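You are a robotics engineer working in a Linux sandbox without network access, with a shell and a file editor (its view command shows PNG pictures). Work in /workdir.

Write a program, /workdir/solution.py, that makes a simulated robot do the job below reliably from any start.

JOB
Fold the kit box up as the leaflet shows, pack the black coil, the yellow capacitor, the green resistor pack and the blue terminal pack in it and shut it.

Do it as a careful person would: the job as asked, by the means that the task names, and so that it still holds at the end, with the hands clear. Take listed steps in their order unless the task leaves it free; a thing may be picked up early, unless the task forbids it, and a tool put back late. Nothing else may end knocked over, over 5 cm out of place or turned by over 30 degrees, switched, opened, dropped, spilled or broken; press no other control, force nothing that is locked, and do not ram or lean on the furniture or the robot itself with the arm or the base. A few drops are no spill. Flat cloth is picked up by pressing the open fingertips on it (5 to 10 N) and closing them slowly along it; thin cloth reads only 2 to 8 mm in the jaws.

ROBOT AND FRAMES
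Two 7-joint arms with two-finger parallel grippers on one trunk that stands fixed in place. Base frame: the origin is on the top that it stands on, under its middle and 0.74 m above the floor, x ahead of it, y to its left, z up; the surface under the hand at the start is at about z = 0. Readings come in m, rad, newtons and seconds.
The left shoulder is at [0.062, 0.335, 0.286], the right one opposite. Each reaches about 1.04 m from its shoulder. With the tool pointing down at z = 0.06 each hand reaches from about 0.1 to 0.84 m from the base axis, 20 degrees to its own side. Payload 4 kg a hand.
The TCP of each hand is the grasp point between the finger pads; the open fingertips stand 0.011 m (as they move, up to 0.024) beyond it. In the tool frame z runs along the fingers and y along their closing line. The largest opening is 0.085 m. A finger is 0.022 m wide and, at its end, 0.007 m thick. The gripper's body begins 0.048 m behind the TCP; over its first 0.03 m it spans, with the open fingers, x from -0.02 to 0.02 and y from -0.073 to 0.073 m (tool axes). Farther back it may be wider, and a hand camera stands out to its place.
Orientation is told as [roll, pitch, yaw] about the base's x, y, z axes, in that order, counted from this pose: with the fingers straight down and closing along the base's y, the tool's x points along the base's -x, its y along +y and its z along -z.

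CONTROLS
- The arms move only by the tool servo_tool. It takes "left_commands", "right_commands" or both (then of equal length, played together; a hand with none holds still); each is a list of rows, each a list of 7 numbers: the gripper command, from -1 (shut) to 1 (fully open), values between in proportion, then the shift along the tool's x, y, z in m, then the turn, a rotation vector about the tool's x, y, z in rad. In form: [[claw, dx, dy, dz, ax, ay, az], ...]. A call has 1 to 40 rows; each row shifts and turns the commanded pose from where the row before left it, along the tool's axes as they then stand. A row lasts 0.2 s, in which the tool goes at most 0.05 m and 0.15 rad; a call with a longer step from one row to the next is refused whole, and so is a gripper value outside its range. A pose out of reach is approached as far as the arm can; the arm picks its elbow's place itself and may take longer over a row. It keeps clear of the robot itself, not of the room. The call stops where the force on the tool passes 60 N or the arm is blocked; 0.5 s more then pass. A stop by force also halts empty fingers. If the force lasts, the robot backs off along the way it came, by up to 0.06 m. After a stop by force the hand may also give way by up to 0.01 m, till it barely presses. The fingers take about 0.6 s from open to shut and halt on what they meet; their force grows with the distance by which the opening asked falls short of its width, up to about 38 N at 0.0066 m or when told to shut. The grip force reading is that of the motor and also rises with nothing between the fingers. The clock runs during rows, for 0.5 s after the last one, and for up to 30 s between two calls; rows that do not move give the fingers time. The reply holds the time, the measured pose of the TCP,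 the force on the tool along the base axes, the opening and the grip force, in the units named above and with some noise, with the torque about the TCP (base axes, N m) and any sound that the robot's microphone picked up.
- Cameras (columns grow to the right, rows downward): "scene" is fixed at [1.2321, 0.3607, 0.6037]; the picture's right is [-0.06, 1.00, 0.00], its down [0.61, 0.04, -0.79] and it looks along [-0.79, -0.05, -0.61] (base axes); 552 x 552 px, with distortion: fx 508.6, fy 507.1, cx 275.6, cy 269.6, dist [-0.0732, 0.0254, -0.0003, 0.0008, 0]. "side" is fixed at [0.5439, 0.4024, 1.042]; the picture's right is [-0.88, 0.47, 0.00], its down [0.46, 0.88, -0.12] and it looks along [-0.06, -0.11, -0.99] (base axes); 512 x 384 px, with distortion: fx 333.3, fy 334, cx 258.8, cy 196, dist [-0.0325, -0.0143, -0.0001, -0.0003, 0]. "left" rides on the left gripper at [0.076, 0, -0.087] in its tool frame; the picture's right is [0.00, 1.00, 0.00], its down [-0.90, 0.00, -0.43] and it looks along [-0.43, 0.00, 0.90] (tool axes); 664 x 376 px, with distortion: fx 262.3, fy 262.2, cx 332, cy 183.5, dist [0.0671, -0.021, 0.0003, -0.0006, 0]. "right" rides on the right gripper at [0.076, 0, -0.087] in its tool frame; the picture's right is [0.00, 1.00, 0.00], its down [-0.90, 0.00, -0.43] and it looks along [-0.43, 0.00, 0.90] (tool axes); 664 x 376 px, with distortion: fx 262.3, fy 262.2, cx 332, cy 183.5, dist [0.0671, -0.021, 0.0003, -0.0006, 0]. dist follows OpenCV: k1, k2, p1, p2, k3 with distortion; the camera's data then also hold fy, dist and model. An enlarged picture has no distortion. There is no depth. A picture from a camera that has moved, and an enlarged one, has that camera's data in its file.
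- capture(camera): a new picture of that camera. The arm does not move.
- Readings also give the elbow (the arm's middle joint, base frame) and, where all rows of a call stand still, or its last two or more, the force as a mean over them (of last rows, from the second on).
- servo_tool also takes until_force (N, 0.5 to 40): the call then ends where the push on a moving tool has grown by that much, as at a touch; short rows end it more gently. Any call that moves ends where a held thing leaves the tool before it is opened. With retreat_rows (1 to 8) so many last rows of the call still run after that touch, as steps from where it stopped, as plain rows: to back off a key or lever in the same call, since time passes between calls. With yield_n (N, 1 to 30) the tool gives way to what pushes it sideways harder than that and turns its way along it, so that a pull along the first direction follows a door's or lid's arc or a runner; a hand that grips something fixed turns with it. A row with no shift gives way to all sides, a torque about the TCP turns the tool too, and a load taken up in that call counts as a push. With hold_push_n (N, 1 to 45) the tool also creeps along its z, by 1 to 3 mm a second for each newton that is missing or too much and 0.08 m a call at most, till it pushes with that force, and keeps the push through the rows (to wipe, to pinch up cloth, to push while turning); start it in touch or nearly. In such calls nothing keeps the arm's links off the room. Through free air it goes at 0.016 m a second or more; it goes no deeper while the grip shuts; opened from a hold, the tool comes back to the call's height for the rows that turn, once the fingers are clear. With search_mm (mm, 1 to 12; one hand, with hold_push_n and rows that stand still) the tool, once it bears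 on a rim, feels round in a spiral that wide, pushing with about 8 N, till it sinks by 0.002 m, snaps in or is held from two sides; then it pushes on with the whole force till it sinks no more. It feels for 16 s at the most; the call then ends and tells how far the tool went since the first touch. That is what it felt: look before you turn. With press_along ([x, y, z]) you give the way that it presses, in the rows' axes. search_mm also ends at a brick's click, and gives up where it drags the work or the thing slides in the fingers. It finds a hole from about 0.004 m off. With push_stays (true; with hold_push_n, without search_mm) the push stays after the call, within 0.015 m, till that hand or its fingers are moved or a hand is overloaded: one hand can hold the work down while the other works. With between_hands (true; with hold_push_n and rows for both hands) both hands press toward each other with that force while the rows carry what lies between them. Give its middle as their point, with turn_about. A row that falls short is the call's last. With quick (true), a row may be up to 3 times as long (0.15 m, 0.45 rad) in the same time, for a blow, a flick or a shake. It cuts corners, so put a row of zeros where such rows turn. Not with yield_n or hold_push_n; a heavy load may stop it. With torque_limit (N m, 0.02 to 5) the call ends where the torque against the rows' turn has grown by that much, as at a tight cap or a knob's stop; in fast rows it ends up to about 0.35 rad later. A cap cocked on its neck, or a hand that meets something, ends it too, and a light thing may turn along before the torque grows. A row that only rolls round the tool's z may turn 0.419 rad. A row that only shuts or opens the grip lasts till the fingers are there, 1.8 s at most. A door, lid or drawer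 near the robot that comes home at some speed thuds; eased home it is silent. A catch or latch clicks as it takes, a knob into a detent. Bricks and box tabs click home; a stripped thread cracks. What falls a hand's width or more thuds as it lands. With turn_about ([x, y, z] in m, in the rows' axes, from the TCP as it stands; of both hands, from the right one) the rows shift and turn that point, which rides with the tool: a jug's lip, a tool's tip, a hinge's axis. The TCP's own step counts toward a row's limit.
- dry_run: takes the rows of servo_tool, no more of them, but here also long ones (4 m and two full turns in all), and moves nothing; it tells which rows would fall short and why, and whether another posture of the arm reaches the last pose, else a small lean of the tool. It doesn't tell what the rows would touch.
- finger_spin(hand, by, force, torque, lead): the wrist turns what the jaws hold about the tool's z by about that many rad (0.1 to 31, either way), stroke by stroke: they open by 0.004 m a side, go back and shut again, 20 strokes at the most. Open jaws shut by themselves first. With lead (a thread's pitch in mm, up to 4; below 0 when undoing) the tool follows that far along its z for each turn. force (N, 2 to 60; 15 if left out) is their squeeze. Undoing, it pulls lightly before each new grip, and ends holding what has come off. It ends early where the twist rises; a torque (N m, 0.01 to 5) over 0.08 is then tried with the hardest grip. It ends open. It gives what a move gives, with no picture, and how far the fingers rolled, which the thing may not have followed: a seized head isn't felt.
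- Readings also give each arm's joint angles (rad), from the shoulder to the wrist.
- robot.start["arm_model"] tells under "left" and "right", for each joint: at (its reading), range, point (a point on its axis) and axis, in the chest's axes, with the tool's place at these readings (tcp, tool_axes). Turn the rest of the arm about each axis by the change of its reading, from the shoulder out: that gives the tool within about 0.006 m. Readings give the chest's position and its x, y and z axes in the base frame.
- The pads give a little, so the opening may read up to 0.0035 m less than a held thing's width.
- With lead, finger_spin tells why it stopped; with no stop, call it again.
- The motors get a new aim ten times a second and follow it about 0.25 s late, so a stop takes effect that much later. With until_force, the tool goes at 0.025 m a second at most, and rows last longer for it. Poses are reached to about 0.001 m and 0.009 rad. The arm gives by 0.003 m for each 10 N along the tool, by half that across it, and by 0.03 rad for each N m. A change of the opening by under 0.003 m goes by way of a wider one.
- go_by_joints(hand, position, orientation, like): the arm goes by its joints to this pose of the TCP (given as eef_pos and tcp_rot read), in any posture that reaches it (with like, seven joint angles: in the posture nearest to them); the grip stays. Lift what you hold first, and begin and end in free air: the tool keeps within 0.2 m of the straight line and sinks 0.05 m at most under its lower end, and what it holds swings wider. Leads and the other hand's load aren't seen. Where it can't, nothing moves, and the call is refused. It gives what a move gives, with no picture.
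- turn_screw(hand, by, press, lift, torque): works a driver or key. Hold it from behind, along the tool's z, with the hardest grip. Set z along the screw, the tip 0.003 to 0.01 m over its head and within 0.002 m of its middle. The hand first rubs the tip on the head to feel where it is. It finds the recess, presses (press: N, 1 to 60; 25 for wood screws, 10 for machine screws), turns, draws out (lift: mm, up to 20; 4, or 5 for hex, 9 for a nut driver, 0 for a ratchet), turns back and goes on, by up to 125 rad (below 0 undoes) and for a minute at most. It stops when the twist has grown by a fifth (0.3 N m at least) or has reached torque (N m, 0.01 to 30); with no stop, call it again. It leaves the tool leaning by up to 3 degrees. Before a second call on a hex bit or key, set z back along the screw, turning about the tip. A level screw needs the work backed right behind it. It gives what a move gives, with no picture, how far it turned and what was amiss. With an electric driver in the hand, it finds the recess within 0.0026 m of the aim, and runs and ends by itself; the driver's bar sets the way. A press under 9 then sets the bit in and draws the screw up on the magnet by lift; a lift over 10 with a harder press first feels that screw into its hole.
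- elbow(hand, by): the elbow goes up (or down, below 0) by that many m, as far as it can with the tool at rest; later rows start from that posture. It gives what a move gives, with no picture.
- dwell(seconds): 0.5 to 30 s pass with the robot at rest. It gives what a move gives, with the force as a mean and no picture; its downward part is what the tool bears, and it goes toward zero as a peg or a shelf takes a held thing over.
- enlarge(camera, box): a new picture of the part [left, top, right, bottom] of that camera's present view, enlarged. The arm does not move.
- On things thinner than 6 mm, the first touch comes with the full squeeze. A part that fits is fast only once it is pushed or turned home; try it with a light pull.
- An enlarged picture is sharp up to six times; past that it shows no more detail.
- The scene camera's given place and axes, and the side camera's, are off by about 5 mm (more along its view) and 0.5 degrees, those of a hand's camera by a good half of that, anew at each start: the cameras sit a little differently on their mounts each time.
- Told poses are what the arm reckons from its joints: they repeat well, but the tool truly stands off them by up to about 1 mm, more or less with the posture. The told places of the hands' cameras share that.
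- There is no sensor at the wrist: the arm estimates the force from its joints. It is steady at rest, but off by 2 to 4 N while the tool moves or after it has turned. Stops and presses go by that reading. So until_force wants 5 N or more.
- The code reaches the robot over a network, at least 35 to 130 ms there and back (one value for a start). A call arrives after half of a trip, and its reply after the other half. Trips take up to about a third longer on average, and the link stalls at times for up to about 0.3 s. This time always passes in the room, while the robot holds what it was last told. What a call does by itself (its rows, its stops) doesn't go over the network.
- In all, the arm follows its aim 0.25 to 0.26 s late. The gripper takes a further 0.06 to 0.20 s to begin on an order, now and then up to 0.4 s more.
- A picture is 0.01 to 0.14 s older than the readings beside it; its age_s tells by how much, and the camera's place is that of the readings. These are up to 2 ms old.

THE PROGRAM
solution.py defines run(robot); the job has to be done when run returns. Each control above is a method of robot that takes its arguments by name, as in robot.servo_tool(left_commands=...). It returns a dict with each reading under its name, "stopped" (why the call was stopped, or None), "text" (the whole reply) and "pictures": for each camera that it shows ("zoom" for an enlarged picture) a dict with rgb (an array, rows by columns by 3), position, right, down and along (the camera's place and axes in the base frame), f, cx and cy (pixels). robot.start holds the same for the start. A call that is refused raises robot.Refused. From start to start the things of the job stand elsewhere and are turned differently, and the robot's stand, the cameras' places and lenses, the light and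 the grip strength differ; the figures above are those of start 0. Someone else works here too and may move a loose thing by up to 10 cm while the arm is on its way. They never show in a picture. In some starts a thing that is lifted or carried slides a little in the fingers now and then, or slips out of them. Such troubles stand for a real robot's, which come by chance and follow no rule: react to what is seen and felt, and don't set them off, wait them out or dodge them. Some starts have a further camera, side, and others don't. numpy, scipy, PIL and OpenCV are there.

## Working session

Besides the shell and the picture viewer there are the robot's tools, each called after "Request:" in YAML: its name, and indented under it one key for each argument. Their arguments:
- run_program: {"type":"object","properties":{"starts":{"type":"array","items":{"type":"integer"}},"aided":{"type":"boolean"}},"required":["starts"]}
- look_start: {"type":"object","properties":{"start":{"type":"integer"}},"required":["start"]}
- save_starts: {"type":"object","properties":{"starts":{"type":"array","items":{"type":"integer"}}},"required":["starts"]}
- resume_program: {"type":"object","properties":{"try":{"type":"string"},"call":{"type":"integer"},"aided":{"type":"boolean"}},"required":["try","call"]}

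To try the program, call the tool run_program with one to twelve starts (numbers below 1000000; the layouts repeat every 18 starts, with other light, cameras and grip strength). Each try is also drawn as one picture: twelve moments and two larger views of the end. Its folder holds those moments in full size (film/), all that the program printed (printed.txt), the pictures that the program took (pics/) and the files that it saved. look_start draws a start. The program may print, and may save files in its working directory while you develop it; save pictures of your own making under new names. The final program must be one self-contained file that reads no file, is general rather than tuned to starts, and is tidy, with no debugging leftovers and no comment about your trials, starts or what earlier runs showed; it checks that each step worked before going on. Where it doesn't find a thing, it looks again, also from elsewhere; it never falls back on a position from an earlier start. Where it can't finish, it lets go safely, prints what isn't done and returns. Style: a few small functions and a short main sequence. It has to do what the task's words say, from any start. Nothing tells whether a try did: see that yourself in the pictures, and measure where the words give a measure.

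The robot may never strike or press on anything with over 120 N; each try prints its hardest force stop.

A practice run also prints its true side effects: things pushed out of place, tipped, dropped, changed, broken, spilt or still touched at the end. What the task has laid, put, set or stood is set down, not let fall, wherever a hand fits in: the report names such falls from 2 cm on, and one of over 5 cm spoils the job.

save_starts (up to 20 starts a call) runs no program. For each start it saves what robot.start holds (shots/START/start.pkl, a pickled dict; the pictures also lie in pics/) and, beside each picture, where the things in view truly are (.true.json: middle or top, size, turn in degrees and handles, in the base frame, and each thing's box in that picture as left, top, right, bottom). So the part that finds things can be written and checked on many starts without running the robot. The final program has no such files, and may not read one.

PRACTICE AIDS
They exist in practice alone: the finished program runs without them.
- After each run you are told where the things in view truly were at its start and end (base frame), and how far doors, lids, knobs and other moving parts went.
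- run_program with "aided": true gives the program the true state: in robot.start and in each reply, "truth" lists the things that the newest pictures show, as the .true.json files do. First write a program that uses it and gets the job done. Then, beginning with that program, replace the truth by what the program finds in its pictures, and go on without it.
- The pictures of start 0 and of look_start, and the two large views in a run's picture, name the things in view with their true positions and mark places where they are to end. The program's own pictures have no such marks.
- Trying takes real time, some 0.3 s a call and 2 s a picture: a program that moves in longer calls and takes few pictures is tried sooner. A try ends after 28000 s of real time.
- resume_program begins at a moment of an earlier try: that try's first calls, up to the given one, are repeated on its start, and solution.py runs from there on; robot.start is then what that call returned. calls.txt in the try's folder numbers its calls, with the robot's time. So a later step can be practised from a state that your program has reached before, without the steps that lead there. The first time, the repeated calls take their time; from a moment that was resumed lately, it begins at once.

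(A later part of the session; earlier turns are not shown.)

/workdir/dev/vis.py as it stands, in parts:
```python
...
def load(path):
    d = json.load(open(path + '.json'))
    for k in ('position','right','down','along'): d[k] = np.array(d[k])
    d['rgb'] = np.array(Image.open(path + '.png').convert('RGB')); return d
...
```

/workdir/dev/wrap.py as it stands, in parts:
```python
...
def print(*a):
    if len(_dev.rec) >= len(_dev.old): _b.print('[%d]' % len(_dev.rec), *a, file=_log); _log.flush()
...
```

```bash
cd /workdir; sed -n 27,100p dev/mock.py
```

```text
    def who(s):
        f = sys._getframe(2)
        while f.f_code.co_name in ('move', 'go'): f = f.f_back
        return '%s:%d' % (f.f_code.co_name, f.f_lineno - f.f_code.co_firstlineno)
    def body(s, h):
        F = Frame(s.p[h], s.R[h]); o = s.op[h] / 2; el, wr, sh = s.pts[h][3], F.point(-0.31 * Z), s.pts[h][1]
        B = [(F.point(vec(0, k * (o + 0.004), z)), r) for k in (1, -1) for z, r in ((0.012, 0.01), (-0.01, 0.012), (-0.03, 0.019))] + [(F.point(vec(0, k * 0.045, -0.06)), 0.022) for k in (1, -1)]
        B += [(F.point(vec(0.08, y, -0.095)), 0.022) for y in (-0.025, 0, 0.025)] + [(F.point(-z * Z), 0.04 if z < 0.13 else 0.046) for z in np.arange(0.09, 0.32, 0.03)]
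        B += [(p, 0.046) for a, b in ((wr, el), (el, sh), (sh, sh * (1, 1, 0))) for p in np.linspace(a, b, 9)]
        return np.array([p for p, r in B]), np.array([r for p, r in B])
    def note(s, key, v, who):
        who = who.split(':')[0][:12]; s.warn[who, key] = max(s.warn.get((who, key), -1e9), round(float(v)))
    def reply(s):
        r = {'stopped': None, 'text': '', 'time': s.t, 'heard': 'click, click'}
        for h in OTHER: r.update({h + '_eef_pos': s.p[h], h + '_tcp_rot': Rotation.from_matrix(s.R[h] @ FINGERS_DOWN).as_euler('xyz'), h + '_opening': max(s.op[h], s.floor), h + '_joint angles': s.q[h].copy(), h + '_elbow': s.pts[h][3], h + '_contact_force': (0, 0, 20)})
        return r
    floor = 0
    def servo_tool(s, **kw):
        who = s.who(); s.calls += 1; s.t += 0.6; s.floor = 0.04 if who[:4] in ('take', 'carr') else 0.0095 if who[:4] in ('lock', 'tip_') else 0.003
        for i in range(len(kw['left_commands'])):
            s.t += 0.2
            for h in OTHER:
                r = vec(*kw[h + '_commands'][i]); assert abs(r[0]) <= 1 and length(r[1:4]) <= 0.05 and length(r[4:]) <= 0.15
                s.op[h] = (r[0] + 1) * 0.0425; s.p[h] = s.p[h] + s.R[h] @ r[1:4]; s.R[h] = s.R[h] @ cv2.Rodrigues(r[4:])[0]; e = s.ik(h)
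                if e > 0.003: s.note(h + ' short', e * 1000, who)
                for j, lim in enumerate((175, 126, 175, 145, 175, 117, 175)):
                    if abs(np.degrees(s.q[h][j])) > lim - 4: s.note('%s j%d' % (h, j + 1), abs(np.degrees(s.q[h][j])), who)
            (a, ra), (b, rb) = s.body('left'), s.body('right'); gap = (length(a[:, None] - b) - ra[:, None] - rb)
            if gap.min() < 0.012: s.note('hands overlap', -gap.min() * 1000, who)
            for h, c, r in (('left', a, ra), ('right', b, rb)):
                g = (length(c[:, :2]) - r - np.where(c[:, 2] < 0.15, 0.06, 0.025)).min()
                if g < 0.015: s.note(h + ' pole overlap', -g * 1000, who)
                if 'leaflet' in s.T:
                    L = lying((*s.T['leaflet']['centre'][:2], s.T['leaflet']['yaw'] + 180)).local(c) - vec(0, 0.096, 0); d = vec(0, -0.193, 0.265)
                    g = (length(L - np.clip(L @ d / (d @ d), 0, 1)[:, None] * d - np.clip(L[:, :1], -0.21, 0.21) * X) - r).min()
                    if g < 0.015: s.note(h + ' leaflet overlap', -g * 1000, who)
        return s.reply()
    def go_by_joints(s, hand, position, orientation, like):
        s.p[hand] = vec(*position); s.R[hand] = Rotation.from_euler('xyz', orientation).as_matrix() @ FINGERS_DOWN; s.q[hand] = vec(*like); s.ik(hand, 60); s.t += 5; return s.reply()
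    def render(s, pic):
        s.pics += 1; s.t += 0.3; h, w = pic['rgb'].shape[:2]; pic = {k: v for k, v in pic.items() if k != 'dist'}; st = s.rig.state if s.rig else s.true
        im = np.zeros((h, w, 3), np.uint8); im[:] = (104, 96, 84); x, y = np.meshgrid(np.arange(w) + 0.5, np.arange(h) + 0.5)
        d = pic['along'] + ((x - pic['cx']) / pic['f'])[..., None] * pic['right'] + ((y - pic['cy']) / pic.get('fy', pic['f']))[..., None] * pic['down']; G = pic['position'] - d * (pic['position'][2] / np.minimum(d[..., 2:], -1e-6))
        lo, hi = ((-0.4, -1, -1), (0.385, 0.56, 1)) if s.n % 18 == 14 else ((-0.05, -0.45, -1), (1.5, 0.395, 1)); im[((G > lo) & (G < hi)).all(-1)] = 140
        P = {**pic, 'size': (h, w), 'cx': pic['cx'] - 0.5, 'cy': pic['cy'] - 0.5}
        if 'leaflet' in s.T: im[(abs(lying((*s.T['leaflet']['centre'][:2], s.T['leaflet']['yaw'])).local(G)) < (0.21, 0.096, 1)).all(-1)] = (220, 210, 195)
        for th, c in zip(['box', *PARTS], ((210, 180, 135), (120, 70, 45), (230, 205, 60), (70, 150, 90), (50, 90, 160))): im[silhouette(P, th, st) > 0] = c
        return {**pic, 'rgb': im}
    def capture(s, camera):
        pic = dict(s.start['pictures'][camera])
        if camera in OTHER: R = s.R[camera]; pic.update(position=s.p[camera] + R @ (0.076, 0, -0.087), right=R[:, 1], down=R @ (-0.902, 0, -0.431), along=R @ (-0.431, 0, 0.902))
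        return {'pictures': {camera: s.render(pic)}}
    def enlarge(s, camera, box):
        p = s.start['pictures'][camera]; k = 552 / max(box[2] - box[0], box[3] - box[1])
        return {'pictures': {'zoom': s.render({**p, 'f': p['f'] * k, 'fy': p['fy'] * k, 'cx': (p['cx'] - box[0]) * k, 'cy': (p['cy'] - box[1]) * k})}}
_survey, _slide, _carry = survey, slide, carry
def survey(rig):
    t = _survey(rig); rig.robot.rig = rig; print('  goal', t.work_place(), end=' '); return t
def slide(rig, *a): _slide(rig, *a); print('slid', rig.state['box'], end=' ')
def carry(rig, name, grip, spot, *a): print(name[:5], grip[0][0], '%.0f/%d' % (wrap(grip[1]), grip[2]), spot[:2], end=' '); return _carry(rig, name, grip, spot, *a)
if __name__ == '__main__':
    for n in map(int, sys.argv[1:]):
        m = Mock(n); t0 = time.time(); print(n, end=''); run(m); print('\n    %.0f s, %d calls, %d pics, cpu %.0f;' % (m.t, m.calls, m.pics, time.time() - t0), ', '.join('%s %s %d' % (*k, v) for k, v in list(m.warn.items())[:14]))
```

```bash
cd /workdir; python3 - <<'E'
s=open('dev/mock.py').read()
s=s.replace("h + '_eef_pos': s.p[h],","h + '_eef_pos': np.maximum(s.p[h], (-9, -9, 0.024 if s.R[h][2, 2] < -0.999 and s.op[h] < 0.001 else -9)),")
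open('dev/mock.py','w').write(s)
E
python3 dev/mock.py 14 10 0 2>&1 | tail -30
```

```text
14  goal [  0.3    0.01 -36.  ] black l -73/15 [ 0.225 -0.36 ] green l -53/15 [ 0.33  -0.345] blue  l -24/0 [-0.045 -0.165] slid [  0.239   0.076 -82.335] green l -58/15 [ 0.33 -0.39] slid [  0.23   -0.067 -78.534] slid [  0.3    0.01 -36.  ] black l -74/0 [0.306 0.073] yello l -177/0 [ 0.33  -0.035] green l -64/15 [0.274 0.012] blue  l -103/0 [0.373 0.032] 
    508 s, 150 calls, 131 pics, cpu 24; hover hands overlap 83, carry hands overlap 34, set_down hands overlap 49, rise hands overlap 49, take left pole overlap 59, carry left pole overlap 68, set_down left pole overlap 65, rise left pole overlap 64, hover left pole overlap 58, hover left j7 273, slide left j7 278, slide left j4 156, slide left pole overlap 18, take left j7 245
10  goal [ 0.44  0.16 -4.  ] black l -1/15 [0.825 0.33 ] blue  l -1/15 [0.795 0.135] slid [  0.431   0.106 -82.162] slid [ 0.44  0.16 -4.  ] black l 0/15 [0.426 0.205] yello l 29/15 [0.505 0.123] green l -44/25 [0.675 0.06 ] green l -27/0 [0.436 0.132] blue  l -22/15 [0.51  0.198] 
    440 s, 136 calls, 122 pics, cpu 22; slide left j4 143
0  goal [ 0.47  0.21 -8.  ] black l -16/15 [0.795 0.105] yello l 14/0 [ 0.63 -0.03] slid [ 0.47  0.21 -8.  ] black l -15/15 [0.458 0.252] yello l -33/0 [0.529 0.162] green l -15/15 [0.461 0.177] blue  l 59/0 [0.541 0.234] 
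    395 s, 122 calls, 111 pics, cpu 22; crease_back left j6 114, crease_wings left j6 120, set_tray_dow left j6 123, tuck_flap hands overlap 1, hover hands overlap -10
```

Request:
look_start:
  start: 14

```text
time: 0.0
left_eef_pos: [0.3761, -0.0051, 0.2549]
left_tcp_rot: [0.002, 0.0, 0.0]
left_contact_force: [0.0, 0.0, 0.0]
left_ft_torque: [0.0, 0.0, 0.0]
left_opening: 0.0851
left_gripper_force: 0.1
left_joint angles: [0.911, 0.403, 0.145, 1.52, -0.059, 1.222, 2.386]
left_elbow: [0.1659, 0.202, 0.6721]
right_eef_pos: [0.4162, -0.551, 0.2899]
right_tcp_rot: [0.0, 0.0, 0.0]
right_contact_force: [0.0, 0.0, 0.0]
right_ft_torque: [0.0, 0.0, 0.0]
right_opening: 0.0851
right_gripper_force: 0.0
right_joint angles: [-0.155, 0.3, 0.543, 1.593, -0.161, 1.292, -2.419]
right_elbow: [0.1848, -0.356, 0.6869]
chest position: [-0.0001, -0.0, 0.2857]
chest axes: [[1.0, -0.0002, 0.0], [0.0002, 1.0, 0.0], [0.0, 0.0, 1.0]]
pictures: runs/039_start14/pics/000_scene.png, runs/039_start14/pics/000_right.png, runs/039_start14/pics/000_left.png, runs/039_start14/pics/000_side.png
```

```bash
cd /workdir; python3 dev/vis.py 2 700 runs/039_start14/pics/000_scene.png runs/039_start14/pics/000_side.png; python3 - <<'E'
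import json
for t in json.load(open('/workdir/shots/14/pics/000_scene.true.json')) if isinstance(json.load(open('/workdir/shots/14/pics/000_scene.true.json')),list) else json.load(open('/workdir/shots/14/pics/000_scene.true.json')).get('things',[]):
    if 'kit box ' not in t['name']: print(t['name'],t.get('centre'),t.get('yaw'),t.get('size'))
E
```

```text
kit box [0.225, 0.102, 0.002] -4.0 [0.173, 0.183, 0.003]
black coil [0.195, -0.278, 0.011] 140.0 [0.048, 0.048, 0.021]
yellow capacitor [0.032, -0.225, 0.011] -175.0 [0.046, 0.032, 0.021]
green resistor pack [0.287, -0.277, 0.009] -53.0 [0.066, 0.036, 0.018]
blue terminal pack [0.049, -0.144, 0.011] -24.0 [0.062, 0.044, 0.021]
```

View /workdir/tmp/a.png

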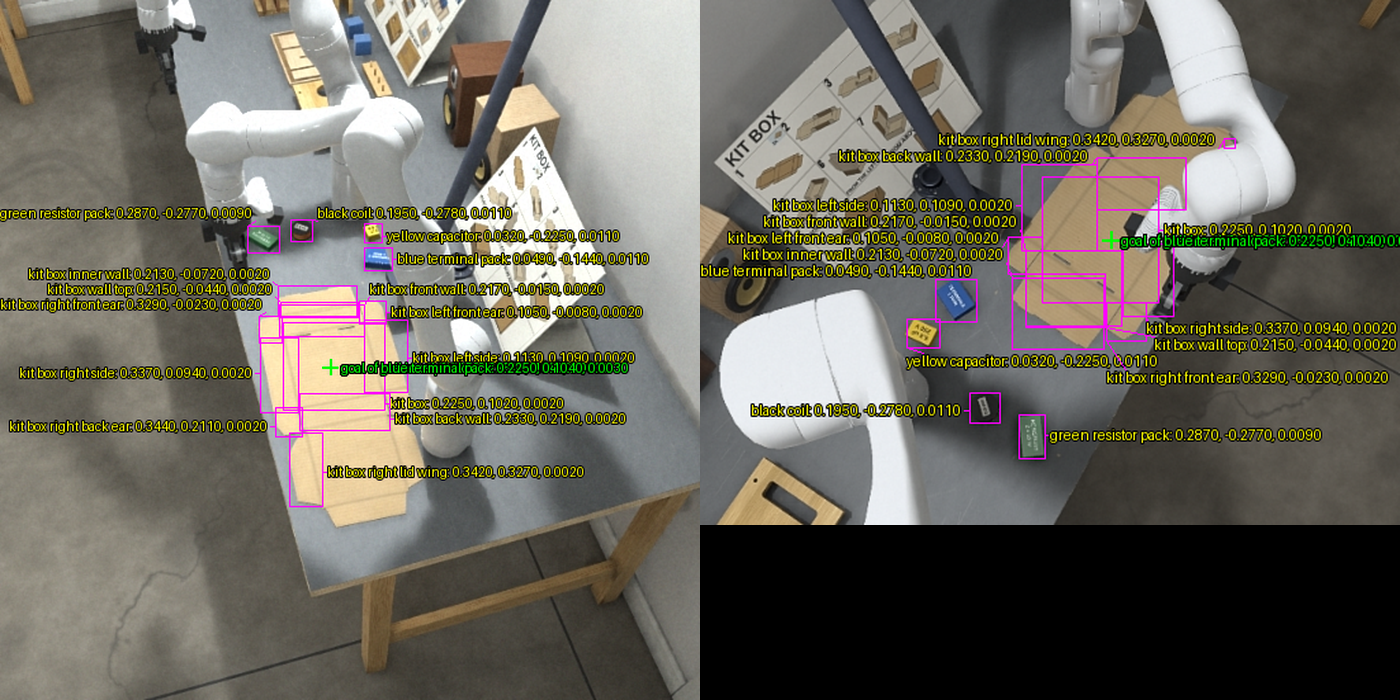

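Request:
run_program:
  starts: [36,37,46,47,52,53]
  aided: true

```text
start 36: the program ran to its end; ended at 452 s after 250 calls; force stops 0; side effects: none; picture: runs/040_start36/film.png
truly, at the start (base frame, m): kit box middle [0.441, 0.256, 0.002], turned 79.0 degrees; black coil middle [0.754, 0.173, 0.011], turned 13.0 degrees; kit box inside top [0.439, 0.256, 0.003], turned 79.0 degrees; yellow capacitor middle [0.563, 0.056, 0.011], turned 18.0 degrees; green resistor pack middle [0.832, 0.217, 0.009], turned -118.0 degrees; blue terminal pack middle [0.732, 0.311, 0.011], turned -125.0 degrees; leaflet middle [0.285, -0.081, 0.133], turned 171.0 degrees; kit box right side middle [0.461, 0.366, 0.002], turned to -0.0 degrees (shut 90.0, open 0.0); kit box right back ear middle [0.346, 0.387, 0.002], turned to 0.0 degrees (shut 90.0, open 0.0); kit box left side middle [0.42, 0.146, 0.002], turned to 0.0 degrees (shut 90.0, open 0.0); kit box left back ear middle [0.305, 0.167, 0.002], turned to 0.0 degrees (shut 90.0, open 0.0); kit box left front ear middle [0.536, 0.124, 0.002], turned to -0.0 degrees (shut 90.0, open 0.0); kit box right front ear middle [0.577, 0.344, 0.002], turned to -0.0 degrees (shut 90.0, open 0.0); kit box right lid wing middle [0.231, 0.399, 0.002], turned to 0.0 degrees (shut 90.0, open 0.0); kit box back wall middle [0.325, 0.277, 0.002], turned to -0.0 degrees (shut 90.0, open 0.0); kit box lid middle [0.215, 0.298, 0.002], turned to 0.0 degrees (shut 90.0, open 0.0)
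truly, at the end (base frame, m): kit box middle [0.484, 0.198, 0.002], turned 84.0 degrees; black coil middle [0.447, 0.238, 0.014], turned -22.0 degrees; kit box inside top [0.482, 0.198, 0.003], turned 84.0 degrees; yellow capacitor middle [0.517, 0.153, 0.014], turned -51.0 degrees; green resistor pack middle [0.444, 0.166, 0.012], turned -51.0 degrees; blue terminal pack middle [0.523, 0.229, 0.014], turned -141.0 degrees; kit box right lid wing middle [0.489, 0.28, 0.033], turned to 87.8 degrees (shut 90.0, open 0.0); kit box left lid wing middle [0.472, 0.116, 0.033], turned to 87.8 degrees (shut 90.0, open 0.0); kit box right side middle [0.493, 0.284, 0.027], turned to 89.2 degrees (shut 90.0, open 0.0); kit box left side middle [0.475, 0.111, 0.027], turned to 89.2 degrees (shut 90.0, open 0.0); kit box lid middle [0.477, 0.199, 0.053], turned to 92.0 degrees (shut 90.0, open 0.0); kit box left back ear middle [0.39, 0.149, 0.027], turned to 89.5 degrees (shut 90.0, open 0.0); kit box right back ear middle [0.402, 0.265, 0.027], turned to 89.5 degrees (shut 90.0, open 0.0); kit box right front ear middle [0.578, 0.246, 0.027], turned to 89.6 degrees (shut 90.0, open 0.0); kit box left front ear middle [0.566, 0.131, 0.027], turned to 89.6 degrees (shut 90.0, open 0.0); kit box wall top middle [0.572, 0.188, 0.053], turned to 79.4 degrees (shut 90.0, open 0.0)
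truly, parts that move: kit box right side turns from 90 (shut) to 0 (open) degrees: -0 at the start, -0 to 89.8 on the way, 89.2 at the end; kit box right back ear turns from 90 (shut) to 0 (open) degrees: 0 at the start, -9.5 to 90 on the way, 89.5 at the end; kit box left side turns from 90 (shut) to 0 (open) degrees: 0 at the start, 0 to 90.3 on the way, 89.2 at the end; kit box left back ear turns from 90 (shut) to 0 (open) degrees: 0 at the start, -10.7 to 89.5 on the way, 89.5 at the end; kit box left front ear turns from 90 (shut) to 0 (open) degrees: -0 at the start, -10.7 to 109.7 on the way, 89.6 at the end; kit box right front ear turns from 90 (shut) to 0 (open) degrees: -0 at the start, -9.5 to 116.4 on the way, 89.6 at the end; kit box right lid wing turns from 90 (shut) to 0 (open) degrees: 0 at the start, -0.3 to 120.5 on the way, 87.8 at the end; kit box back wall turns from 90 (shut) to 0 (open) degrees: -0 at the start, -6.9 to 89.2 on the way, 87.9 at the end

start 37: the program ran to its end; ended at 441 s after 235 calls; force stops 0; side effects: none; picture: runs/040_start37/film.png
truly, at the start (base frame, m): kit box middle [0.549, 0.078, 0.002], turned 81.0 degrees; black coil middle [0.891, 0.221, 0.011], turned 21.0 degrees; kit box inside top [0.547, 0.078, 0.003], turned 81.0 degrees; yellow capacitor middle [0.579, 0.272, 0.011], turned 99.0 degrees; green resistor pack middle [0.716, 0.324, 0.009], turned -76.0 degrees; blue terminal pack middle [0.793, 0.225, 0.011], turned -70.0 degrees; leaflet middle [0.438, -0.198, 0.133], turned 162.0 degrees; kit box left side middle [0.531, -0.033, 0.002], turned to 0.0 degrees (shut 90.0, open 0.0); kit box left front ear middle [0.647, -0.052, 0.002], turned to -0.0 degrees (shut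 90.0, open 0.0); kit box left back ear middle [0.416, -0.014, 0.002], turned to 0.0 degrees (shut 90.0, open 0.0); kit box front wall middle [0.665, 0.059, 0.002], turned to -0.0 degrees (shut 90.0, open 0.0); kit box back wall middle [0.433, 0.097, 0.002], turned to -0.0 degrees (shut 90.0, open 0.0); kit box wall top middle [0.693, 0.054, 0.002], turned to -0.0 degrees (shut 90.0, open 0.0); kit box right back ear middle [0.452, 0.207, 0.002], turned to 0.0 degrees (shut 90.0, open 0.0); kit box inner wall middle [0.721, 0.049, 0.002], turned to 0.0 degrees (shut 90.0, open 0.0); kit box left lid wing middle [0.303, 0.015, 0.002], turned to 0.0 degrees (shut 90.0, open 0.0)
truly, at the end (base frame, m): kit box middle [0.457, 0.172, 0.002], turned 88.0 degrees; black coil middle [0.419, 0.211, 0.014], turned -2.0 degrees; kit box inside top [0.456, 0.172, 0.003], turned 88.0 degrees; yellow capacitor middle [0.496, 0.129, 0.014], turned 132.0 degrees; green resistor pack middle [0.42, 0.141, 0.012], turned 43.0 degrees; blue terminal pack middle [0.492, 0.205, 0.014], turned 43.0 degrees; kit box right lid wing middle [0.457, 0.255, 0.032], turned to 87.8 degrees (shut 90.0, open 0.0); kit box left lid wing middle [0.451, 0.09, 0.032], turned to 87.8 degrees (shut 90.0, open 0.0); kit box right side middle [0.461, 0.259, 0.027], turned to 89.2 degrees (shut 90.0, open 0.0); kit box left side middle [0.454, 0.085, 0.027], turned to 89.2 degrees (shut 90.0, open 0.0); kit box lid middle [0.451, 0.172, 0.052], turned to 92.1 degrees (shut 90.0, open 0.0); kit box right back ear middle [0.372, 0.234, 0.027], turned to 90.3 degrees (shut 90.0, open 0.0); kit box right front ear middle [0.548, 0.226, 0.027], turned to 89.6 degrees (shut 90.0, open 0.0); kit box left back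 ear middle [0.367, 0.117, 0.027], turned to 90.3 degrees (shut 90.0, open 0.0); kit box wall top middle [0.546, 0.169, 0.053], turned to 80.9 degrees (shut 90.0, open 0.0); kit box left front ear middle [0.544, 0.111, 0.027], turned to 89.6 degrees (shut 90.0, open 0.0)
truly, parts that move: kit box left side turns from 90 (shut) to 0 (open) degrees: 0 at the start, 0 to 90.3 on the way, 89.2 at the end; kit box left front ear turns from 90 (shut) to 0 (open) degrees: -0 at the start, -10.8 to 108.6 on the way, 89.6 at the end; kit box left back ear turns from 90 (shut) to 0 (open) degrees: 0 at the start, -10.7 to 90.3 on the way, 90.3 at the end; kit box front wall turns from 90 (shut) to 0 (open) degrees: -0 at the start, -0 to 91.2 on the way, 89.5 at the end; kit box back wall turns from 90 (shut) to 0 (open) degrees: -0 at the start, -3.9 to 89.7 on the way, 88 at the end; kit box wall top turns from 90 (shut) to 0 (open) degrees: -0 at the start, -0 to 95.4 on the way, 80.9 at the end; kit box right back ear turns from 90 (shut) to 0 (open) degrees: 0 at the start, -11.7 to 90.3 on the way, 90.3 at the end; kit box inner wall turns from 90 (shut) to 0 (open) degrees: 0 at the start, 0 to 107.6 on the way, 98.1 at the end

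start 46: the program ran to its end; ended at 388 s after 238 calls; force stops 0; side effects: none; picture: runs/040_start46/film.png
truly, at the start (base frame, m): kit box middle [0.361, 0.112, 0.002], turned -72.0 degrees; black coil middle [0.572, 0.338, 0.011], turned 161.0 degrees; kit box inside top [0.362, 0.112, 0.003], turned -72.0 degrees; yellow capacitor middle [0.795, 0.232, 0.011], turned -164.0 degrees; green resistor pack middle [0.812, 0.023, 0.009], turned 164.0 degrees; blue terminal pack middle [0.712, 0.323, 0.011], turned 0.0 degrees; leaflet middle [0.419, -0.223, 0.133], turned 173.0 degrees; kit box right side middle [0.395, 0.005, 0.002], turned to 0.0 degrees (shut 90.0, open 0.0); kit box right back ear middle [0.506, 0.042, 0.002], turned to 0.0 degrees (shut 90.0, open 0.0); kit box right front ear middle [0.284, -0.031, 0.002], turned to -0.0 degrees (shut 90.0, open 0.0); kit box left lid wing middle [0.55, 0.281, 0.002], turned to 0.0 degrees (shut 90.0, open 0.0); kit box back wall middle [0.472, 0.148, 0.002], turned to -0.0 degrees (shut 90.0, open 0.0); kit box right lid wing middle [0.613, 0.087, 0.002], turned to 0.0 degrees (shut 90.0, open 0.0); kit box left back ear middle [0.437, 0.254, 0.002], turned to 0.0 degrees (shut 90.0, open 0.0); kit box front wall middle [0.249, 0.075, 0.002], turned to -0.0 degrees (shut 90.0, open 0.0); kit box wall top middle [0.222, 0.066, 0.002], turned to -0.0 degrees (shut 90.0, open 0.0)
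truly, at the end (base frame, m): kit box middle [0.359, 0.127, 0.002], turned -47.0 degrees; black coil middle [0.795, 0.135, 0.011], turned 150.0 degrees; kit box inside top [0.36, 0.128, 0.003], turned -47.0 degrees; yellow capacitor middle [0.795, 0.232, 0.011], turned -164.0 degrees; green resistor pack middle [0.812, 0.023, 0.009], turned 164.0 degrees; blue terminal pack middle [0.871, 0.286, 0.011], turned -93.0 degrees; kit box right front ear middle [0.35, -0.035, 0.002], turned to 0.6 degrees (shut 90.0, open 0.0); kit box left back ear middle [0.367, 0.289, 0.002], turned to 0.1 degrees (shut 90.0, open 0.0); kit box front wall middle [0.273, 0.047, 0.002], turned to 0.0 degrees (shut 90.0, open 0.0); kit box back wall middle [0.444, 0.208, 0.002], turned to -0.0 degrees (shut 90.0, open 0.0); kit box wall top middle [0.252, 0.027, 0.002], turned to -0.0 degrees (shut 90.0, open 0.0); kit box left side middle [0.282, 0.209, 0.002], turned to -0.0 degrees (shut 90.0, open 0.0); kit box right side middle [0.436, 0.046, 0.002], turned to -0.0 degrees (shut 90.0, open 0.0); kit box inner wall middle [0.232, 0.008, 0.002], turned to -0.0 degrees (shut 90.0, open 0.0); kit box left lid wing middle [0.458, 0.361, 0.002], turned to 0.1 degrees (shut 90.0, open 0.0); kit box lid middle [0.526, 0.284, 0.002], turned to -0.0 degrees (shut 90.0, open 0.0)
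truly, parts that move: kit box right side turns from 90 (shut) to 0 (open) degrees: 0 at the start, 0 to 0 on the way, -0 at the end; kit box right back ear turns from 90 (shut) to 0 (open) degrees: 0 at the start, 0 to 0.2 on the way, 0.2 at the end; kit box right front ear turns from 90 (shut) to 0 (open) degrees: -0 at the start, -0 to 0.6 on the way, 0.6 at the end; kit box left lid wing turns from 90 (shut) to 0 (open) degrees: 0 at the start, 0 to 0.1 on the way, 0.1 at the end; kit box back wall turns from 90 (shut) to 0 (open) degrees: -0 at the start, -0 to -0 on the way, -0 at the end; kit box right lid wing turns from 90 (shut) to 0 (open) degrees: 0 at the start, 0 to 0 on the way, 0 at the end; kit box left back ear turns from 90 (shut) to 0 (open) degrees: 0 at the start, 0 to 0.1 on the way, 0.1 at the end; kit box front wall turns from 90 (shut) to 0 (open) degrees: -0 at the start, -0 to 0.1 on the way, 0 at the end
slide was broken off: the left hand cannot reach
slide was broken off: the left hand cannot reach
slide was broken off: the left hand cannot reach
slide was broken off: the left hand cannot reach
slide was broken off: the left hand cannot reach
slide was broken off: the left hand cannot reach
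slide was broken off: the left hand cannot reach
slide was broken off: the left hand cannot reach
slide was broken off: the left hand cannot reach
slide was broken off: the left hand cannot reach
slide was broken off: the left hand cannot reach
slide was broken off: the left hand cannot reach
Stopped: there is no room to work on the box. Not done: raise the left side, raise the right side, turn the left ears in, turn the right ears in, lock the front wall, crease the lid, pack the parts, shut the box.

start 47: the program ran to its end; ended at 456 s after 248 calls; force stops 0; side effects: none; picture: runs/040_start47/film.png
truly, at the start (base frame, m): kit box middle [0.401, 0.199, 0.002], turned 111.0 degrees; black coil middle [0.717, 0.117, 0.011], turned 64.0 degrees; kit box inside top [0.399, 0.199, 0.003], turned 111.0 degrees; yellow capacitor middle [0.731, 0.205, 0.011], turned 20.0 degrees; green resistor pack middle [0.837, 0.072, 0.009], turned 6.0 degrees; blue terminal pack middle [0.708, 0.296, 0.011], turned -154.0 degrees; leaflet middle [0.481, -0.17, 0.133], turned -167.0 degrees; kit box right front ear middle [0.471, 0.346, 0.002], turned to -0.0 degrees (shut 90.0, open 0.0); kit box left back ear middle [0.331, 0.053, 0.002], turned to 0.0 degrees (shut 90.0, open 0.0); kit box left side middle [0.44, 0.094, 0.002], turned to 0.0 degrees (shut 90.0, open 0.0); kit box left lid wing middle [0.219, 0.022, 0.002], turned to 0.0 degrees (shut 90.0, open 0.0); kit box back wall middle [0.291, 0.158, 0.002], turned to -0.0 degrees (shut 90.0, open 0.0); kit box inner wall middle [0.564, 0.261, 0.002], turned to 0.0 degrees (shut 90.0, open 0.0); kit box right side middle [0.361, 0.304, 0.002], turned to 0.0 degrees (shut 90.0, open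 0.0); kit box wall top middle [0.538, 0.251, 0.002], turned to -0.0 degrees (shut 90.0, open 0.0); kit box left front ear middle [0.55, 0.136, 0.002], turned to -0.0 degrees (shut 90.0, open 0.0)
truly, at the end (base frame, m): kit box middle [0.453, 0.189, 0.002], turned 87.0 degrees; black coil middle [0.417, 0.229, 0.014], turned 48.0 degrees; kit box inside top [0.452, 0.189, 0.003], turned 87.0 degrees; yellow capacitor middle [0.493, 0.147, 0.014], turned -47.0 degrees; green resistor pack middle [0.418, 0.158, 0.012], turned 42.0 degrees; blue terminal pack middle [0.489, 0.224, 0.014], turned -138.0 degrees; kit box right lid wing middle [0.454, 0.272, 0.033], turned to 87.8 degrees (shut 90.0, open 0.0); kit box left lid wing middle [0.446, 0.106, 0.033], turned to 87.8 degrees (shut 90.0, open 0.0); kit box right side middle [0.458, 0.275, 0.027], turned to 89.2 degrees (shut 90.0, open 0.0); kit box left side middle [0.449, 0.102, 0.027], turned to 89.2 degrees (shut 90.0, open 0.0); kit box lid middle [0.447, 0.189, 0.053], turned to 91.9 degrees (shut 90.0, open 0.0); kit box left back ear middle [0.362, 0.135, 0.027], turned to 89.7 degrees (shut 90.0, open 0.0); kit box right back ear middle [0.368, 0.251, 0.027], turned to 89.7 degrees (shut 90.0, open 0.0); kit box right front ear middle [0.545, 0.242, 0.027], turned to 89.6 degrees (shut 90.0, open 0.0); kit box left front ear middle [0.539, 0.127, 0.027], turned to 89.6 degrees (shut 90.0, open 0.0); kit box wall top middle [0.542, 0.184, 0.053], turned to 84.6 degrees (shut 90.0, open 0.0)
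truly, parts that move: kit box right front ear turns from 90 (shut) to 0 (open) degrees: -0 at the start, -11.7 to 113.1 on the way, 89.6 at the end; kit box left back ear turns from 90 (shut) to 0 (open) degrees: 0 at the start, -10.9 to 90 on the way, 89.7 at the end; kit box left side turns from 90 (shut) to 0 (open) degrees: 0 at the start, 0 to 90.4 on the way, 89.2 at the end; kit box left lid wing turns from 90 (shut) to 0 (open) degrees: 0 at the start, 0 to 105.8 on the way, 87.8 at the end; kit box back wall turns from 90 (shut) to 0 (open) degrees: -0 at the start, -6.6 to 90.5 on the way, 88.1 at the end; kit box inner wall turns from 90 (shut) to 0 (open) degrees: 0 at the start, 0 to 107.9 on the way, 94.6 at the end; kit box right side turns from 90 (shut) to 0 (open) degrees: 0 at the start, -0.1 to 90 on the way, 89.2 at the end; kit box wall top turns from 90 (shut) to 0 (open) degrees: -0 at the start, -0 to 96.9 on the way, 84.6 at the end

start 52: the program ran to its end; ended at 436 s after 239 calls; force stops 0; side effects: none; picture: runs/040_start52/film.png
truly, at the start (base frame, m): kit box middle [0.447, 0.194, 0.002], turned 76.0 degrees; black coil middle [0.731, 0.055, 0.011], turned 102.0 degrees; kit box inside top [0.446, 0.195, 0.003], turned 76.0 degrees; yellow capacitor middle [0.883, 0.121, 0.011], turned -98.0 degrees; green resistor pack middle [0.825, 0.307, 0.009], turned -178.0 degrees; blue terminal pack middle [0.794, 0.195, 0.011], turned 120.0 degrees; leaflet middle [0.445, -0.163, 0.133], turned 176.0 degrees; kit box right side middle [0.475, 0.303, 0.002], turned to 0.0 degrees (shut 90.0, open 0.0); kit box right back ear middle [0.361, 0.331, 0.002], turned to 0.0 degrees (shut 90.0, open 0.0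); kit box right front ear middle [0.588, 0.274, 0.002], turned to -0.0 degrees (shut 90.0, open 0.0); kit box back wall middle [0.333, 0.223, 0.002], turned to -0.0 degrees (shut 90.0, open 0.0); kit box right lid wing middle [0.246, 0.35, 0.002], turned to 0.0 degrees (shut 90.0, open 0.0); kit box front wall middle [0.561, 0.166, 0.002], turned to -0.0 degrees (shut 90.0, open 0.0); kit box wall top middle [0.589, 0.159, 0.002], turned to -0.0 degrees (shut 90.0, open 0.0); kit box left front ear middle [0.534, 0.057, 0.002], turned to -0.0 degrees (shut 90.0, open 0.0); kit box left side middle [0.42, 0.085, 0.002], turned to 0.0 degrees (shut 90.0, open 0.0)
truly, at the end (base frame, m): kit box middle [0.453, 0.17, 0.002], turned 88.0 degrees; black coil middle [0.415, 0.209, 0.014], turned 73.0 degrees; kit box inside top [0.451, 0.17, 0.003], turned 88.0 degrees; yellow capacitor middle [0.49, 0.129, 0.014], turned 133.0 degrees; green resistor pack middle [0.416, 0.138, 0.012], turned -138.0 degrees; blue terminal pack middle [0.487, 0.203, 0.014], turned -138.0 degrees; kit box right lid wing middle [0.453, 0.253, 0.032], turned to 87.8 degrees (shut 90.0, open 0.0); kit box left lid wing middle [0.446, 0.087, 0.032], turned to 87.8 degrees (shut 90.0, open 0.0); kit box right side middle [0.456, 0.257, 0.027], turned to 89.3 degrees (shut 90.0, open 0.0); kit box left side middle [0.449, 0.083, 0.027], turned to 89.3 degrees (shut 90.0, open 0.0); kit box lid middle [0.446, 0.17, 0.052], turned to 92.3 degrees (shut 90.0, open 0.0); kit box left back ear middle [0.362, 0.115, 0.027], turned to 89.6 degrees (shut 90.0, open 0.0); kit box right front ear middle [0.543, 0.224, 0.027], turned to 89.6 degrees (shut 90.0, open 0.0); kit box left front ear middle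 [0.539, 0.109, 0.027], turned to 89.6 degrees (shut 90.0, open 0.0); kit box wall top middle [0.541, 0.167, 0.053], turned to 82.2 degrees (shut 90.0, open 0.0); kit box lid flap middle [0.533, 0.167, 0.031], turned to 87.4 degrees (shut 90.0, open 0.0)
truly, parts that move: kit box right side turns from 90 (shut) to 0 (open) degrees: 0 at the start, 0 to 89.3 on the way, 89.3 at the end; kit box right back ear turns from 90 (shut) to 0 (open) degrees: 0 at the start, -11.4 to 90.1 on the way, 89.6 at the end; kit box right front ear turns from 90 (shut) to 0 (open) degrees: -0 at the start, -11.4 to 114.7 on the way, 89.6 at the end; kit box back wall turns from 90 (shut) to 0 (open) degrees: -0 at the start, -2.8 to 90.5 on the way, 87.7 at the end; kit box right lid wing turns from 90 (shut) to 0 (open) degrees: 0 at the start, 0 to 115.9 on the way, 87.8 at the end; kit box front wall turns from 90 (shut) to 0 (open) degrees: -0 at the start, -0 to 91.2 on the way, 89.5 at the end; kit box wall top turns from 90 (shut) to 0 (open) degrees: -0 at the start, -0 to 91.3 on the way, 82.2 at the end; kit box left front ear turns from 90 (shut) to 0 (open) degrees: -0 at the start, -11 to 109.3 on the way, 89.6 at the end

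start 53: the program ran to its end; ended at 279 s after 147 calls; force stops 0; side effects: kit front is still touched; kit roll is still touched; kit inner is still touched; picture: runs/040_start53/film.png
truly, at the start (base frame, m): kit box middle [0.5, 0.187, 0.002], turned 58.0 degrees; black coil middle [0.738, 0.192, 0.011], turned -125.0 degrees; kit box inside top [0.499, 0.188, 0.003], turned 58.0 degrees; yellow capacitor middle [0.818, 0.229, 0.011], turned -68.0 degrees; green resistor pack middle [0.761, 0.088, 0.009], turned -79.0 degrees; blue terminal pack middle [0.835, 0.062, 0.011], turned 114.0 degrees; leaflet middle [0.34, -0.135, 0.133], turned -164.0 degrees; kit box left side middle [0.442, 0.091, 0.002], turned to 0.0 degrees (shut 90.0, open 0.0); kit box right back ear middle [0.459, 0.343, 0.002], turned to 0.0 degrees (shut 90.0, open 0.0); kit box right lid wing middle [0.355, 0.395, 0.002], turned to 0.0 degrees (shut 90.0, open 0.0); kit box left front ear middle [0.542, 0.03, 0.002], turned to -0.0 degrees (shut 90.0, open 0.0); kit box left back ear middle [0.342, 0.152, 0.002], turned to 0.0 degrees (shut 90.0, open 0.0); kit box back wall middle [0.4, 0.248, 0.002], turned to -0.0 degrees (shut 90.0, open 0.0); kit box right side middle [0.559, 0.282, 0.002], turned to 0.0 degrees (shut 90.0, open 0.0); kit box lid middle [0.305, 0.306, 0.002], turned to 0.0 degrees (shut 90.0, open 0.0); kit box lid flap middle [0.213, 0.363, 0.002], turned to 0.0 degrees (shut 90.0, open 0.0)
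truly, at the end (base frame, m): kit box middle [0.505, 0.234, 0.096], turned 66.0 degrees; black coil middle [0.751, 0.316, 0.011], turned -119.0 degrees; kit box inside top [0.504, 0.236, 0.097], turned 66.0 degrees; yellow capacitor middle [0.818, 0.229, 0.011], turned -68.0 degrees; green resistor pack middle [0.753, 0.0, 0.009], turned -26.0 degrees; blue terminal pack middle [0.835, 0.062, 0.011], turned 114.0 degrees; kit box left front ear middle [0.565, 0.158, 0.148], turned to 89.2 degrees (shut 90.0, open 0.0); kit box right front ear middle [0.611, 0.26, 0.111], turned to 89.2 degrees (shut 90.0, open 0.0); kit box inner wall middle [0.571, 0.22, 0.139], turned to 80.4 degrees (shut 90.0, open 0.0); kit box front wall middle [0.592, 0.207, 0.128], turned to 86.9 degrees (shut 90.0, open 0.0); kit box wall top middle [0.592, 0.216, 0.154], turned to 53.5 degrees (shut 90.0, open 0.0); kit box left side middle [0.472, 0.166, 0.148], turned to 86.0 degrees (shut 90.0, open 0.0); kit box right side middle [0.541, 0.319, 0.093], turned to 86.0 degrees (shut 90.0, open 0.0); kit box left back ear middle [0.399, 0.226, 0.133], turned to 83.1 degrees (shut 90.0, open 0.0); kit box right back ear middle [0.445, 0.331, 0.095], turned to 82.1 degrees (shut 90.0, open 0.0); kit box back wall middle [0.397, 0.279, 0.085], turned to -2.7 degrees (shut 90.0, open 0.0)
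truly, parts that move: kit box left side turns from 90 (shut) to 0 (open) degrees: 0 at the start, 0 to 90.7 on the way, 86 at the end; kit box right back ear turns from 90 (shut) to 0 (open) degrees: 0 at the start, -8.2 to 83.4 on the way, 82.1 at the end; kit box right lid wing turns from 90 (shut) to 0 (open) degrees: 0 at the start, 0 to 0 on the way, 0 at the end; kit box left front ear turns from 90 (shut) to 0 (open) degrees: -0 at the start, -9.6 to 110.2 on the way, 89.2 at the end; kit box left back ear turns from 90 (shut) to 0 (open) degrees: 0 at the start, -9.6 to 84.6 on the way, 83.1 at the end; kit box back wall turns from 90 (shut) to 0 (open) degrees: -0 at the start, -2.7 to 3.1 on the way, -2.7 at the end; kit box right side turns from 90 (shut) to 0 (open) degrees: 0 at the start, 0 to 88.8 on the way, 86 at the end; kit box lid turns from 90 (shut) to 0 (open) degrees: 0 at the start, -0.1 to 0 on the way, -0.1 at the end
Stopped: the tabs of the inner wall did not click in. Not done: lock the front wall, crease the lid, pack the parts, shut the box.
```

```bash
cd /workdir; mkdir -p keep/src040; cp src/*.py keep/src040/; cd runs; grep -E "slide" 040_start46/log.txt | head -8 | cut -c1-260; echo; grep -E "raise_front|hook|roll_inner|lock_tabs|over:|see box" 040_start53/log.txt | tail -28 | cut -c1-220; echo; for s in 36 37 47 52; do grep -E "roll_inner_wall:1[23]|lock_tabs|over:" 040_start$s/log.txt | cut -d' ' -f3- | cut -c1-150; echo; done
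```

```text
[44] 80s slide:14 L0 F-2,1,0 R0 F0,-1,2 | 
[45] 82s slide:15 L0 F-1,-0,12 R0 F-2,-0,10 | 
[46] 82s slide:22 L0 F0,-1,1 R0 F-0,1,2 | 
[47] 90s slide:23 L0 F-5,9,3 R0 F4,-8,3 left hand out of reach, :row 12 (row 12: joint 4 at its end (1 is at the shoulder); short by 0.008 m and 0.0 rad) | box(359,124,2 y-137 t0)
[63] 118s slide:14 L0 F0,1,-0 R0 F-2,2,-1 left hand out of reach, :row 12 (row 12: joint 4 at its end (1 is at the shoulder); short by 0.026 m and 0.0 rad) | 
[79] 145s slide:14 L0 F0,0,0 R0 F-1,2,0 left hand out of reach, :row 12 (row 12: joint 4 at its end (1 is at the shoulder); short by 0.026 m and 0.0 rad) | 
[95] 170s slide:14 L0 F1,-1,-0 R0 F-2,2,-1 left hand out of reach, :row 11 (row 11: joint 4 at its end (1 is at the shoulder); short by 0.006 m and 0.0 rad) | 
[111] 193s slide:14 L0 F0,1,-0 R0 F-2,1,-1 left hand out of reach, :row 11 (row 11: joint 4 at its end (1 is at the shoulder); short by 0.006 m and 0.0 rad) | 

[114] 205s hover:4 L85 F0,0,-2 R85 F-0,0,2 | 
[117]    see box [86 81 73] err 1.9 -1.4 -0.2  
[119] 211s raise_front:4 L0 F0,1,-0 R3 F-3,-4,20 | rs=91
[120] 216s raise_front:6 L0 F-0,0,-0 R3 F-3,-3,19 | ls=74
[123]    see box [84 57 79] err 1.5 -0.3 -0.3 ls 67/74 
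[124] 220s hook:3 L0 F8,-3,-1 R3 F-3,-3,19 | box(494,240,2 y-23 t0)
[125] 223s hook:8 L0 F1,1,-1 R3 F-4,-2,19 | inner=3 top=11
[126] 229s raise_front:11 L0 F1,0,2 R3 F-4,-2,19 | inner=14 top=29 lfe=87 front=82 rfe=89
[127] 232s raise_front:13 L0 F2,-2,23 R3 F-4,-1,18 | top=71 inner=9 lfe=116 front=91 rfe=110 ls=82
[128] 238s roll_inner_wall:8 L0 F1,-2,22 R42 F-2,-2,7 | top=82 rfe=107 ls=89
[129] 240s roll_inner_wall:11 L0 F0,1,-0 R42 F-0,-1,7 | rfe=96
[130] 243s roll_inner_wall:12 L0 F-0,-1,-1 R30 F-2,1,5 HELD | box(496,244,2 y-23 t0) rfe=90 inner=71 front=88 top=86 lfe=90
[131] 244s roll_inner_wall:12 L0 F0,-1,-1 R30 F-2,0,3 | 
[132] 246s over:2 L0 F-0,-1,-2 R9 F-2,-1,3 | inner=110 top=70
[133] 250s over:2 L0 F0,-0,-1 R0 F-4,-7,29 | 
[134] 252s over:2 L0 F1,1,-1 R0 F-1,0,4 | 
[135] 254s over:2 L0 F-0,0,-1 R40 F-1,0,2 | 
[136] 255s over:2 L0 F0,0,-1 R29 F-0,-0,3 | 
[137] 258s over:2 L0 F-0,0,-0 R9 F-1,-1,2 | inner=113 top=67
[138] 262s over:2 L0 F-0,-0,-1 R14 F-1,-2,2 | box(494,246,19 y-23 t7) inner=108 rs=88 back=3
[139] 263s over:2 L0 F1,2,1 R13 F-3,-2,-1 | box(497,242,60 y-23 t8) back=-2
[140] 264s over:2 L0 F1,1,-1 R41 F-2,-0,3 | box(501,241,2 y-22 t0) inner=80 top=56
[141] 266s over:2 L0 F0,0,-1 R30 F-1,-0,2 | box(498,244,2 y-23 t0) inner=92 top=66
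[142] 268s over:2 L0 F0,0,-1 R9 F-2,-0,4 | inner=113
[143] 272s over:2 L0 F1,1,-1 R9 F-0,0,2 | box(491,248,17 y-24 t9) top=68
[144] 273s over:2 L0 F1,1,-1 R9 F-1,-0,2 | box(495,245,64 y-24 t9)
[145] 275s over:2 L0 F0,1,-1 R41 F-1,0,3 | box(504,243,4 y-23 t2) inner=81 top=57 back=2
[146] 277s over:2 L0 F0,1,-1 R29 F-2,-1,3 | box(500,246,2 y-24 t0) inner=94 top=63

hover:4 L85 F1,1,4 R85 F-2,0,0 | 
hover:4 L85 F0,-1,-3 R85 F1,0,-1 | 
hover:4 L85 F2,-1,-0 R85 F2,2,1 | 
hover:4 L85 F1,0,-2 R85 F0,-1,-1 | 
hover:4 L85 F-1,0,-2 R85 F0,1,-0 | 
hover:4 L85 F-1,-1,-2 R85 F3,-1,0 | 
hover:4 L85 F-1,-1,-1 R85 F3,2,-2 | 
hover:4 L85 F-2,1,-2 R85 F3,0,-2 | 
hover:4 L85 F-2,-1,-2 R85 F2,0,-0 | 
roll_inner_wall:12 L0 F-1,0,-1 R33 F2,2,2 HELD | box(476,200,3 y-9 t0) rfe=89 inner=77 front=88 top=76 lfe=89
roll_inner_wall:12 L0 F-2,1,-1 R30 F0,2,0 | inner=80
over:2 L0 F-2,1,-1 R9 F2,1,-1 | box(472,202,4 y-8 t1) inner=109 top=71
over:2 L0 F-2,1,-1 R0 F1,-4,21 heard:click, click | top=82 inner=97
over:2 L0 F-1,1,-1 R0 F3,-0,-0 | 
hover:4 L85 F0,-1,-2 R85 F4,0,-1 | 
hover:4 L85 F-1,0,-0 R85 F3,0,-1 | 
hover:4 L85 F-1,0,-2 R85 F4,0,1 | 
hover:4 L85 F-1,-1,-1 R85 F-1,-1,-2 | 
hover:4 L85 F-1,-1,-2 R85 F-1,-1,0 | 
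hover:4 L85 F-0,-1,-0 R85 F-1,1,2 | 
hover:4 L85 F-0,-2,-0 R85 F1,-2,-0 | 
hover:4 L85 F-1,-1,-0 R85 F-2,2,-1 | 

hover:4 L85 F3,-2,1 R85 F0,-1,2 | 
hover:4 L85 F-2,0,-2 R85 F-0,2,-2 | 
hover:4 L85 F-1,2,-1 R85 F-0,1,-3 | 
hover:4 L85 F0,1,-1 R85 F-0,2,-2 | 
hover:4 L85 F-1,0,-2 R85 F-1,3,-1 | 
hover:4 L85 F-1,1,-2 R85 F-0,1,-1 | 
hover:4 L85 F-1,2,-1 R85 F0,2,-0 | 
roll_inner_wall:12 L0 F0,-1,-1 R29 F0,1,-2 HELD | box(460,166,8 y-4 t3) rfe=90 inner=60 top=90 front=88 lfe=90
roll_inner_wall:12 L0 F-0,-0,-1 R30 F-1,2,2 | box(458,167,2 y-4 t0) top=95
over:2 L0 F0,0,-2 R9 F1,2,-0 | inner=108 top=73
over:2 L0 F1,1,-1 R0 F-2,-3,18 heard:click, click | top=81 inner=98
over:2 L0 F0,0,-1 R0 F1,2,-2 | 
hover:4 L85 F-1,2,-1 R85 F0,3,-2 | 
hover:4 L85 F-2,1,-2 R85 F-0,0,-1 | 
hover:4 L85 F-2,1,-2 R85 F-0,2,-0 | 
hover:4 L85 F-1,0,-0 R85 F-0,-0,-2 | 
hover:4 L85 F0,-1,-0 R85 F-2,-1,-1 | 
hover:4 L85 F-1,2,0 R85 F-1,1,-1 | 
hover:4 L85 F-1,-2,-1 R85 F-2,0,-1 | 
hover:4 L85 F-1,-3,1 R85 F0,-1,-2 | 
hover:4 L85 F-1,-1,-1 R85 F0,1,-0 | 

hover:4 L85 F0,-3,2 R85 F3,-0,-3 | 
hover:4 L85 F0,-0,-1 R85 F-1,0,0 | 
hover:4 L85 F-0,1,-2 R85 F-0,0,1 | 
hover:4 L85 F-1,1,-1 R85 F0,1,0 | 
hover:4 L85 F-1,1,-1 R85 F1,1,-1 | 
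hover:4 L85 F-0,0,0 R85 F0,1,1 | 
hover:4 L85 F0,1,-1 R85 F1,2,0 | 
hover:4 L85 F-1,2,-1 R85 F-0,1,1 | 
roll_inner_wall:12 L0 F-1,-0,1 R30 F2,2,4 | box(453,188,2 y-4 t0) inner=57 top=97 lfe=90
over:2 L0 F-2,-0,0 R9 F0,1,6 | inner=108 top=72
over:2 L0 F-2,-0,0 R0 F-3,-6,25 heard:click, click | top=85 inner=94
over:2 L0 F-2,-0,0 R0 F1,1,2 | box(450,190,2 y-4 t0)
hover:4 L85 F-1,1,1 R85 F0,0,0 | 
hover:4 L85 F-1,1,0 R85 F-0,1,0 | 
hover:4 L85 F0,0,-1 R85 F-1,1,-1 | 
hover:4 L85 F1,1,0 R85 F-1,2,0 | 
hover:4 L85 F1,0,0 R85 F0,0,2 | 
hover:4 L85 F0,1,-1 R85 F-1,-0,0 | 
hover:4 L85 F-1,1,-0 R85 F-2,1,1 | 
hover:4 L85 F-0,1,-0 R85 F-2,-0,0 | 
hover:4 L85 F-2,0,-0 R85 F1,0,0 | 

hover:4 L85 F4,-1,0 R85 F-3,1,0 | 
hover:4 L85 F-1,1,-0 R85 F1,2,2 | 
hover:4 L85 F-1,0,1 R85 F3,-0,0 | 
hover:4 L85 F-2,1,-1 R85 F2,0,-2 | 
hover:4 L85 F-0,0,1 R85 F2,-1,0 | 
hover:4 L85 F-1,0,-1 R85 F2,-1,1 | 
hover:4 L85 F-2,1,-0 R85 F3,-1,0 | 
roll_inner_wall:12 L0 F1,0,1 R28 F2,-2,1 HELD | rfe=90 inner=64 top=91 lfe=90
roll_inner_wall:12 L0 F0,0,1 R32 F3,-2,6 | box(453,166,2 y-3 t0)
over:2 L0 F0,1,1 R9 F0,-1,4 | inner=108 top=72
over:2 L0 F0,1,0 R0 F-1,-6,24 heard:click, click | top=84 inner=95
over:2 L0 F0,0,-1 R0 F2,-0,0 | box(450,167,2 y-3 t0)
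hover:4 L85 F-0,0,0 R85 F3,-1,1 | 
hover:4 L85 F-1,2,0 R85 F1,-1,-1 | 
hover:4 L85 F-1,1,1 R85 F1,-1,-1 | 
hover:4 L85 F-1,1,3 R85 F0,-2,-1 | 
hover:4 L85 F0,1,-1 R85 F-1,-2,1 | 
hover:4 L85 F-1,1,0 R85 F-1,-0,0 | 
hover:4 L85 F-2,0,-2 R85 F2,1,-0 | 
hover:4 L85 F-2,2,-0 R85 F1,-1,-0 | 
hover:4 L85 F-2,2,-2 R85 F0,1,0 | 
```

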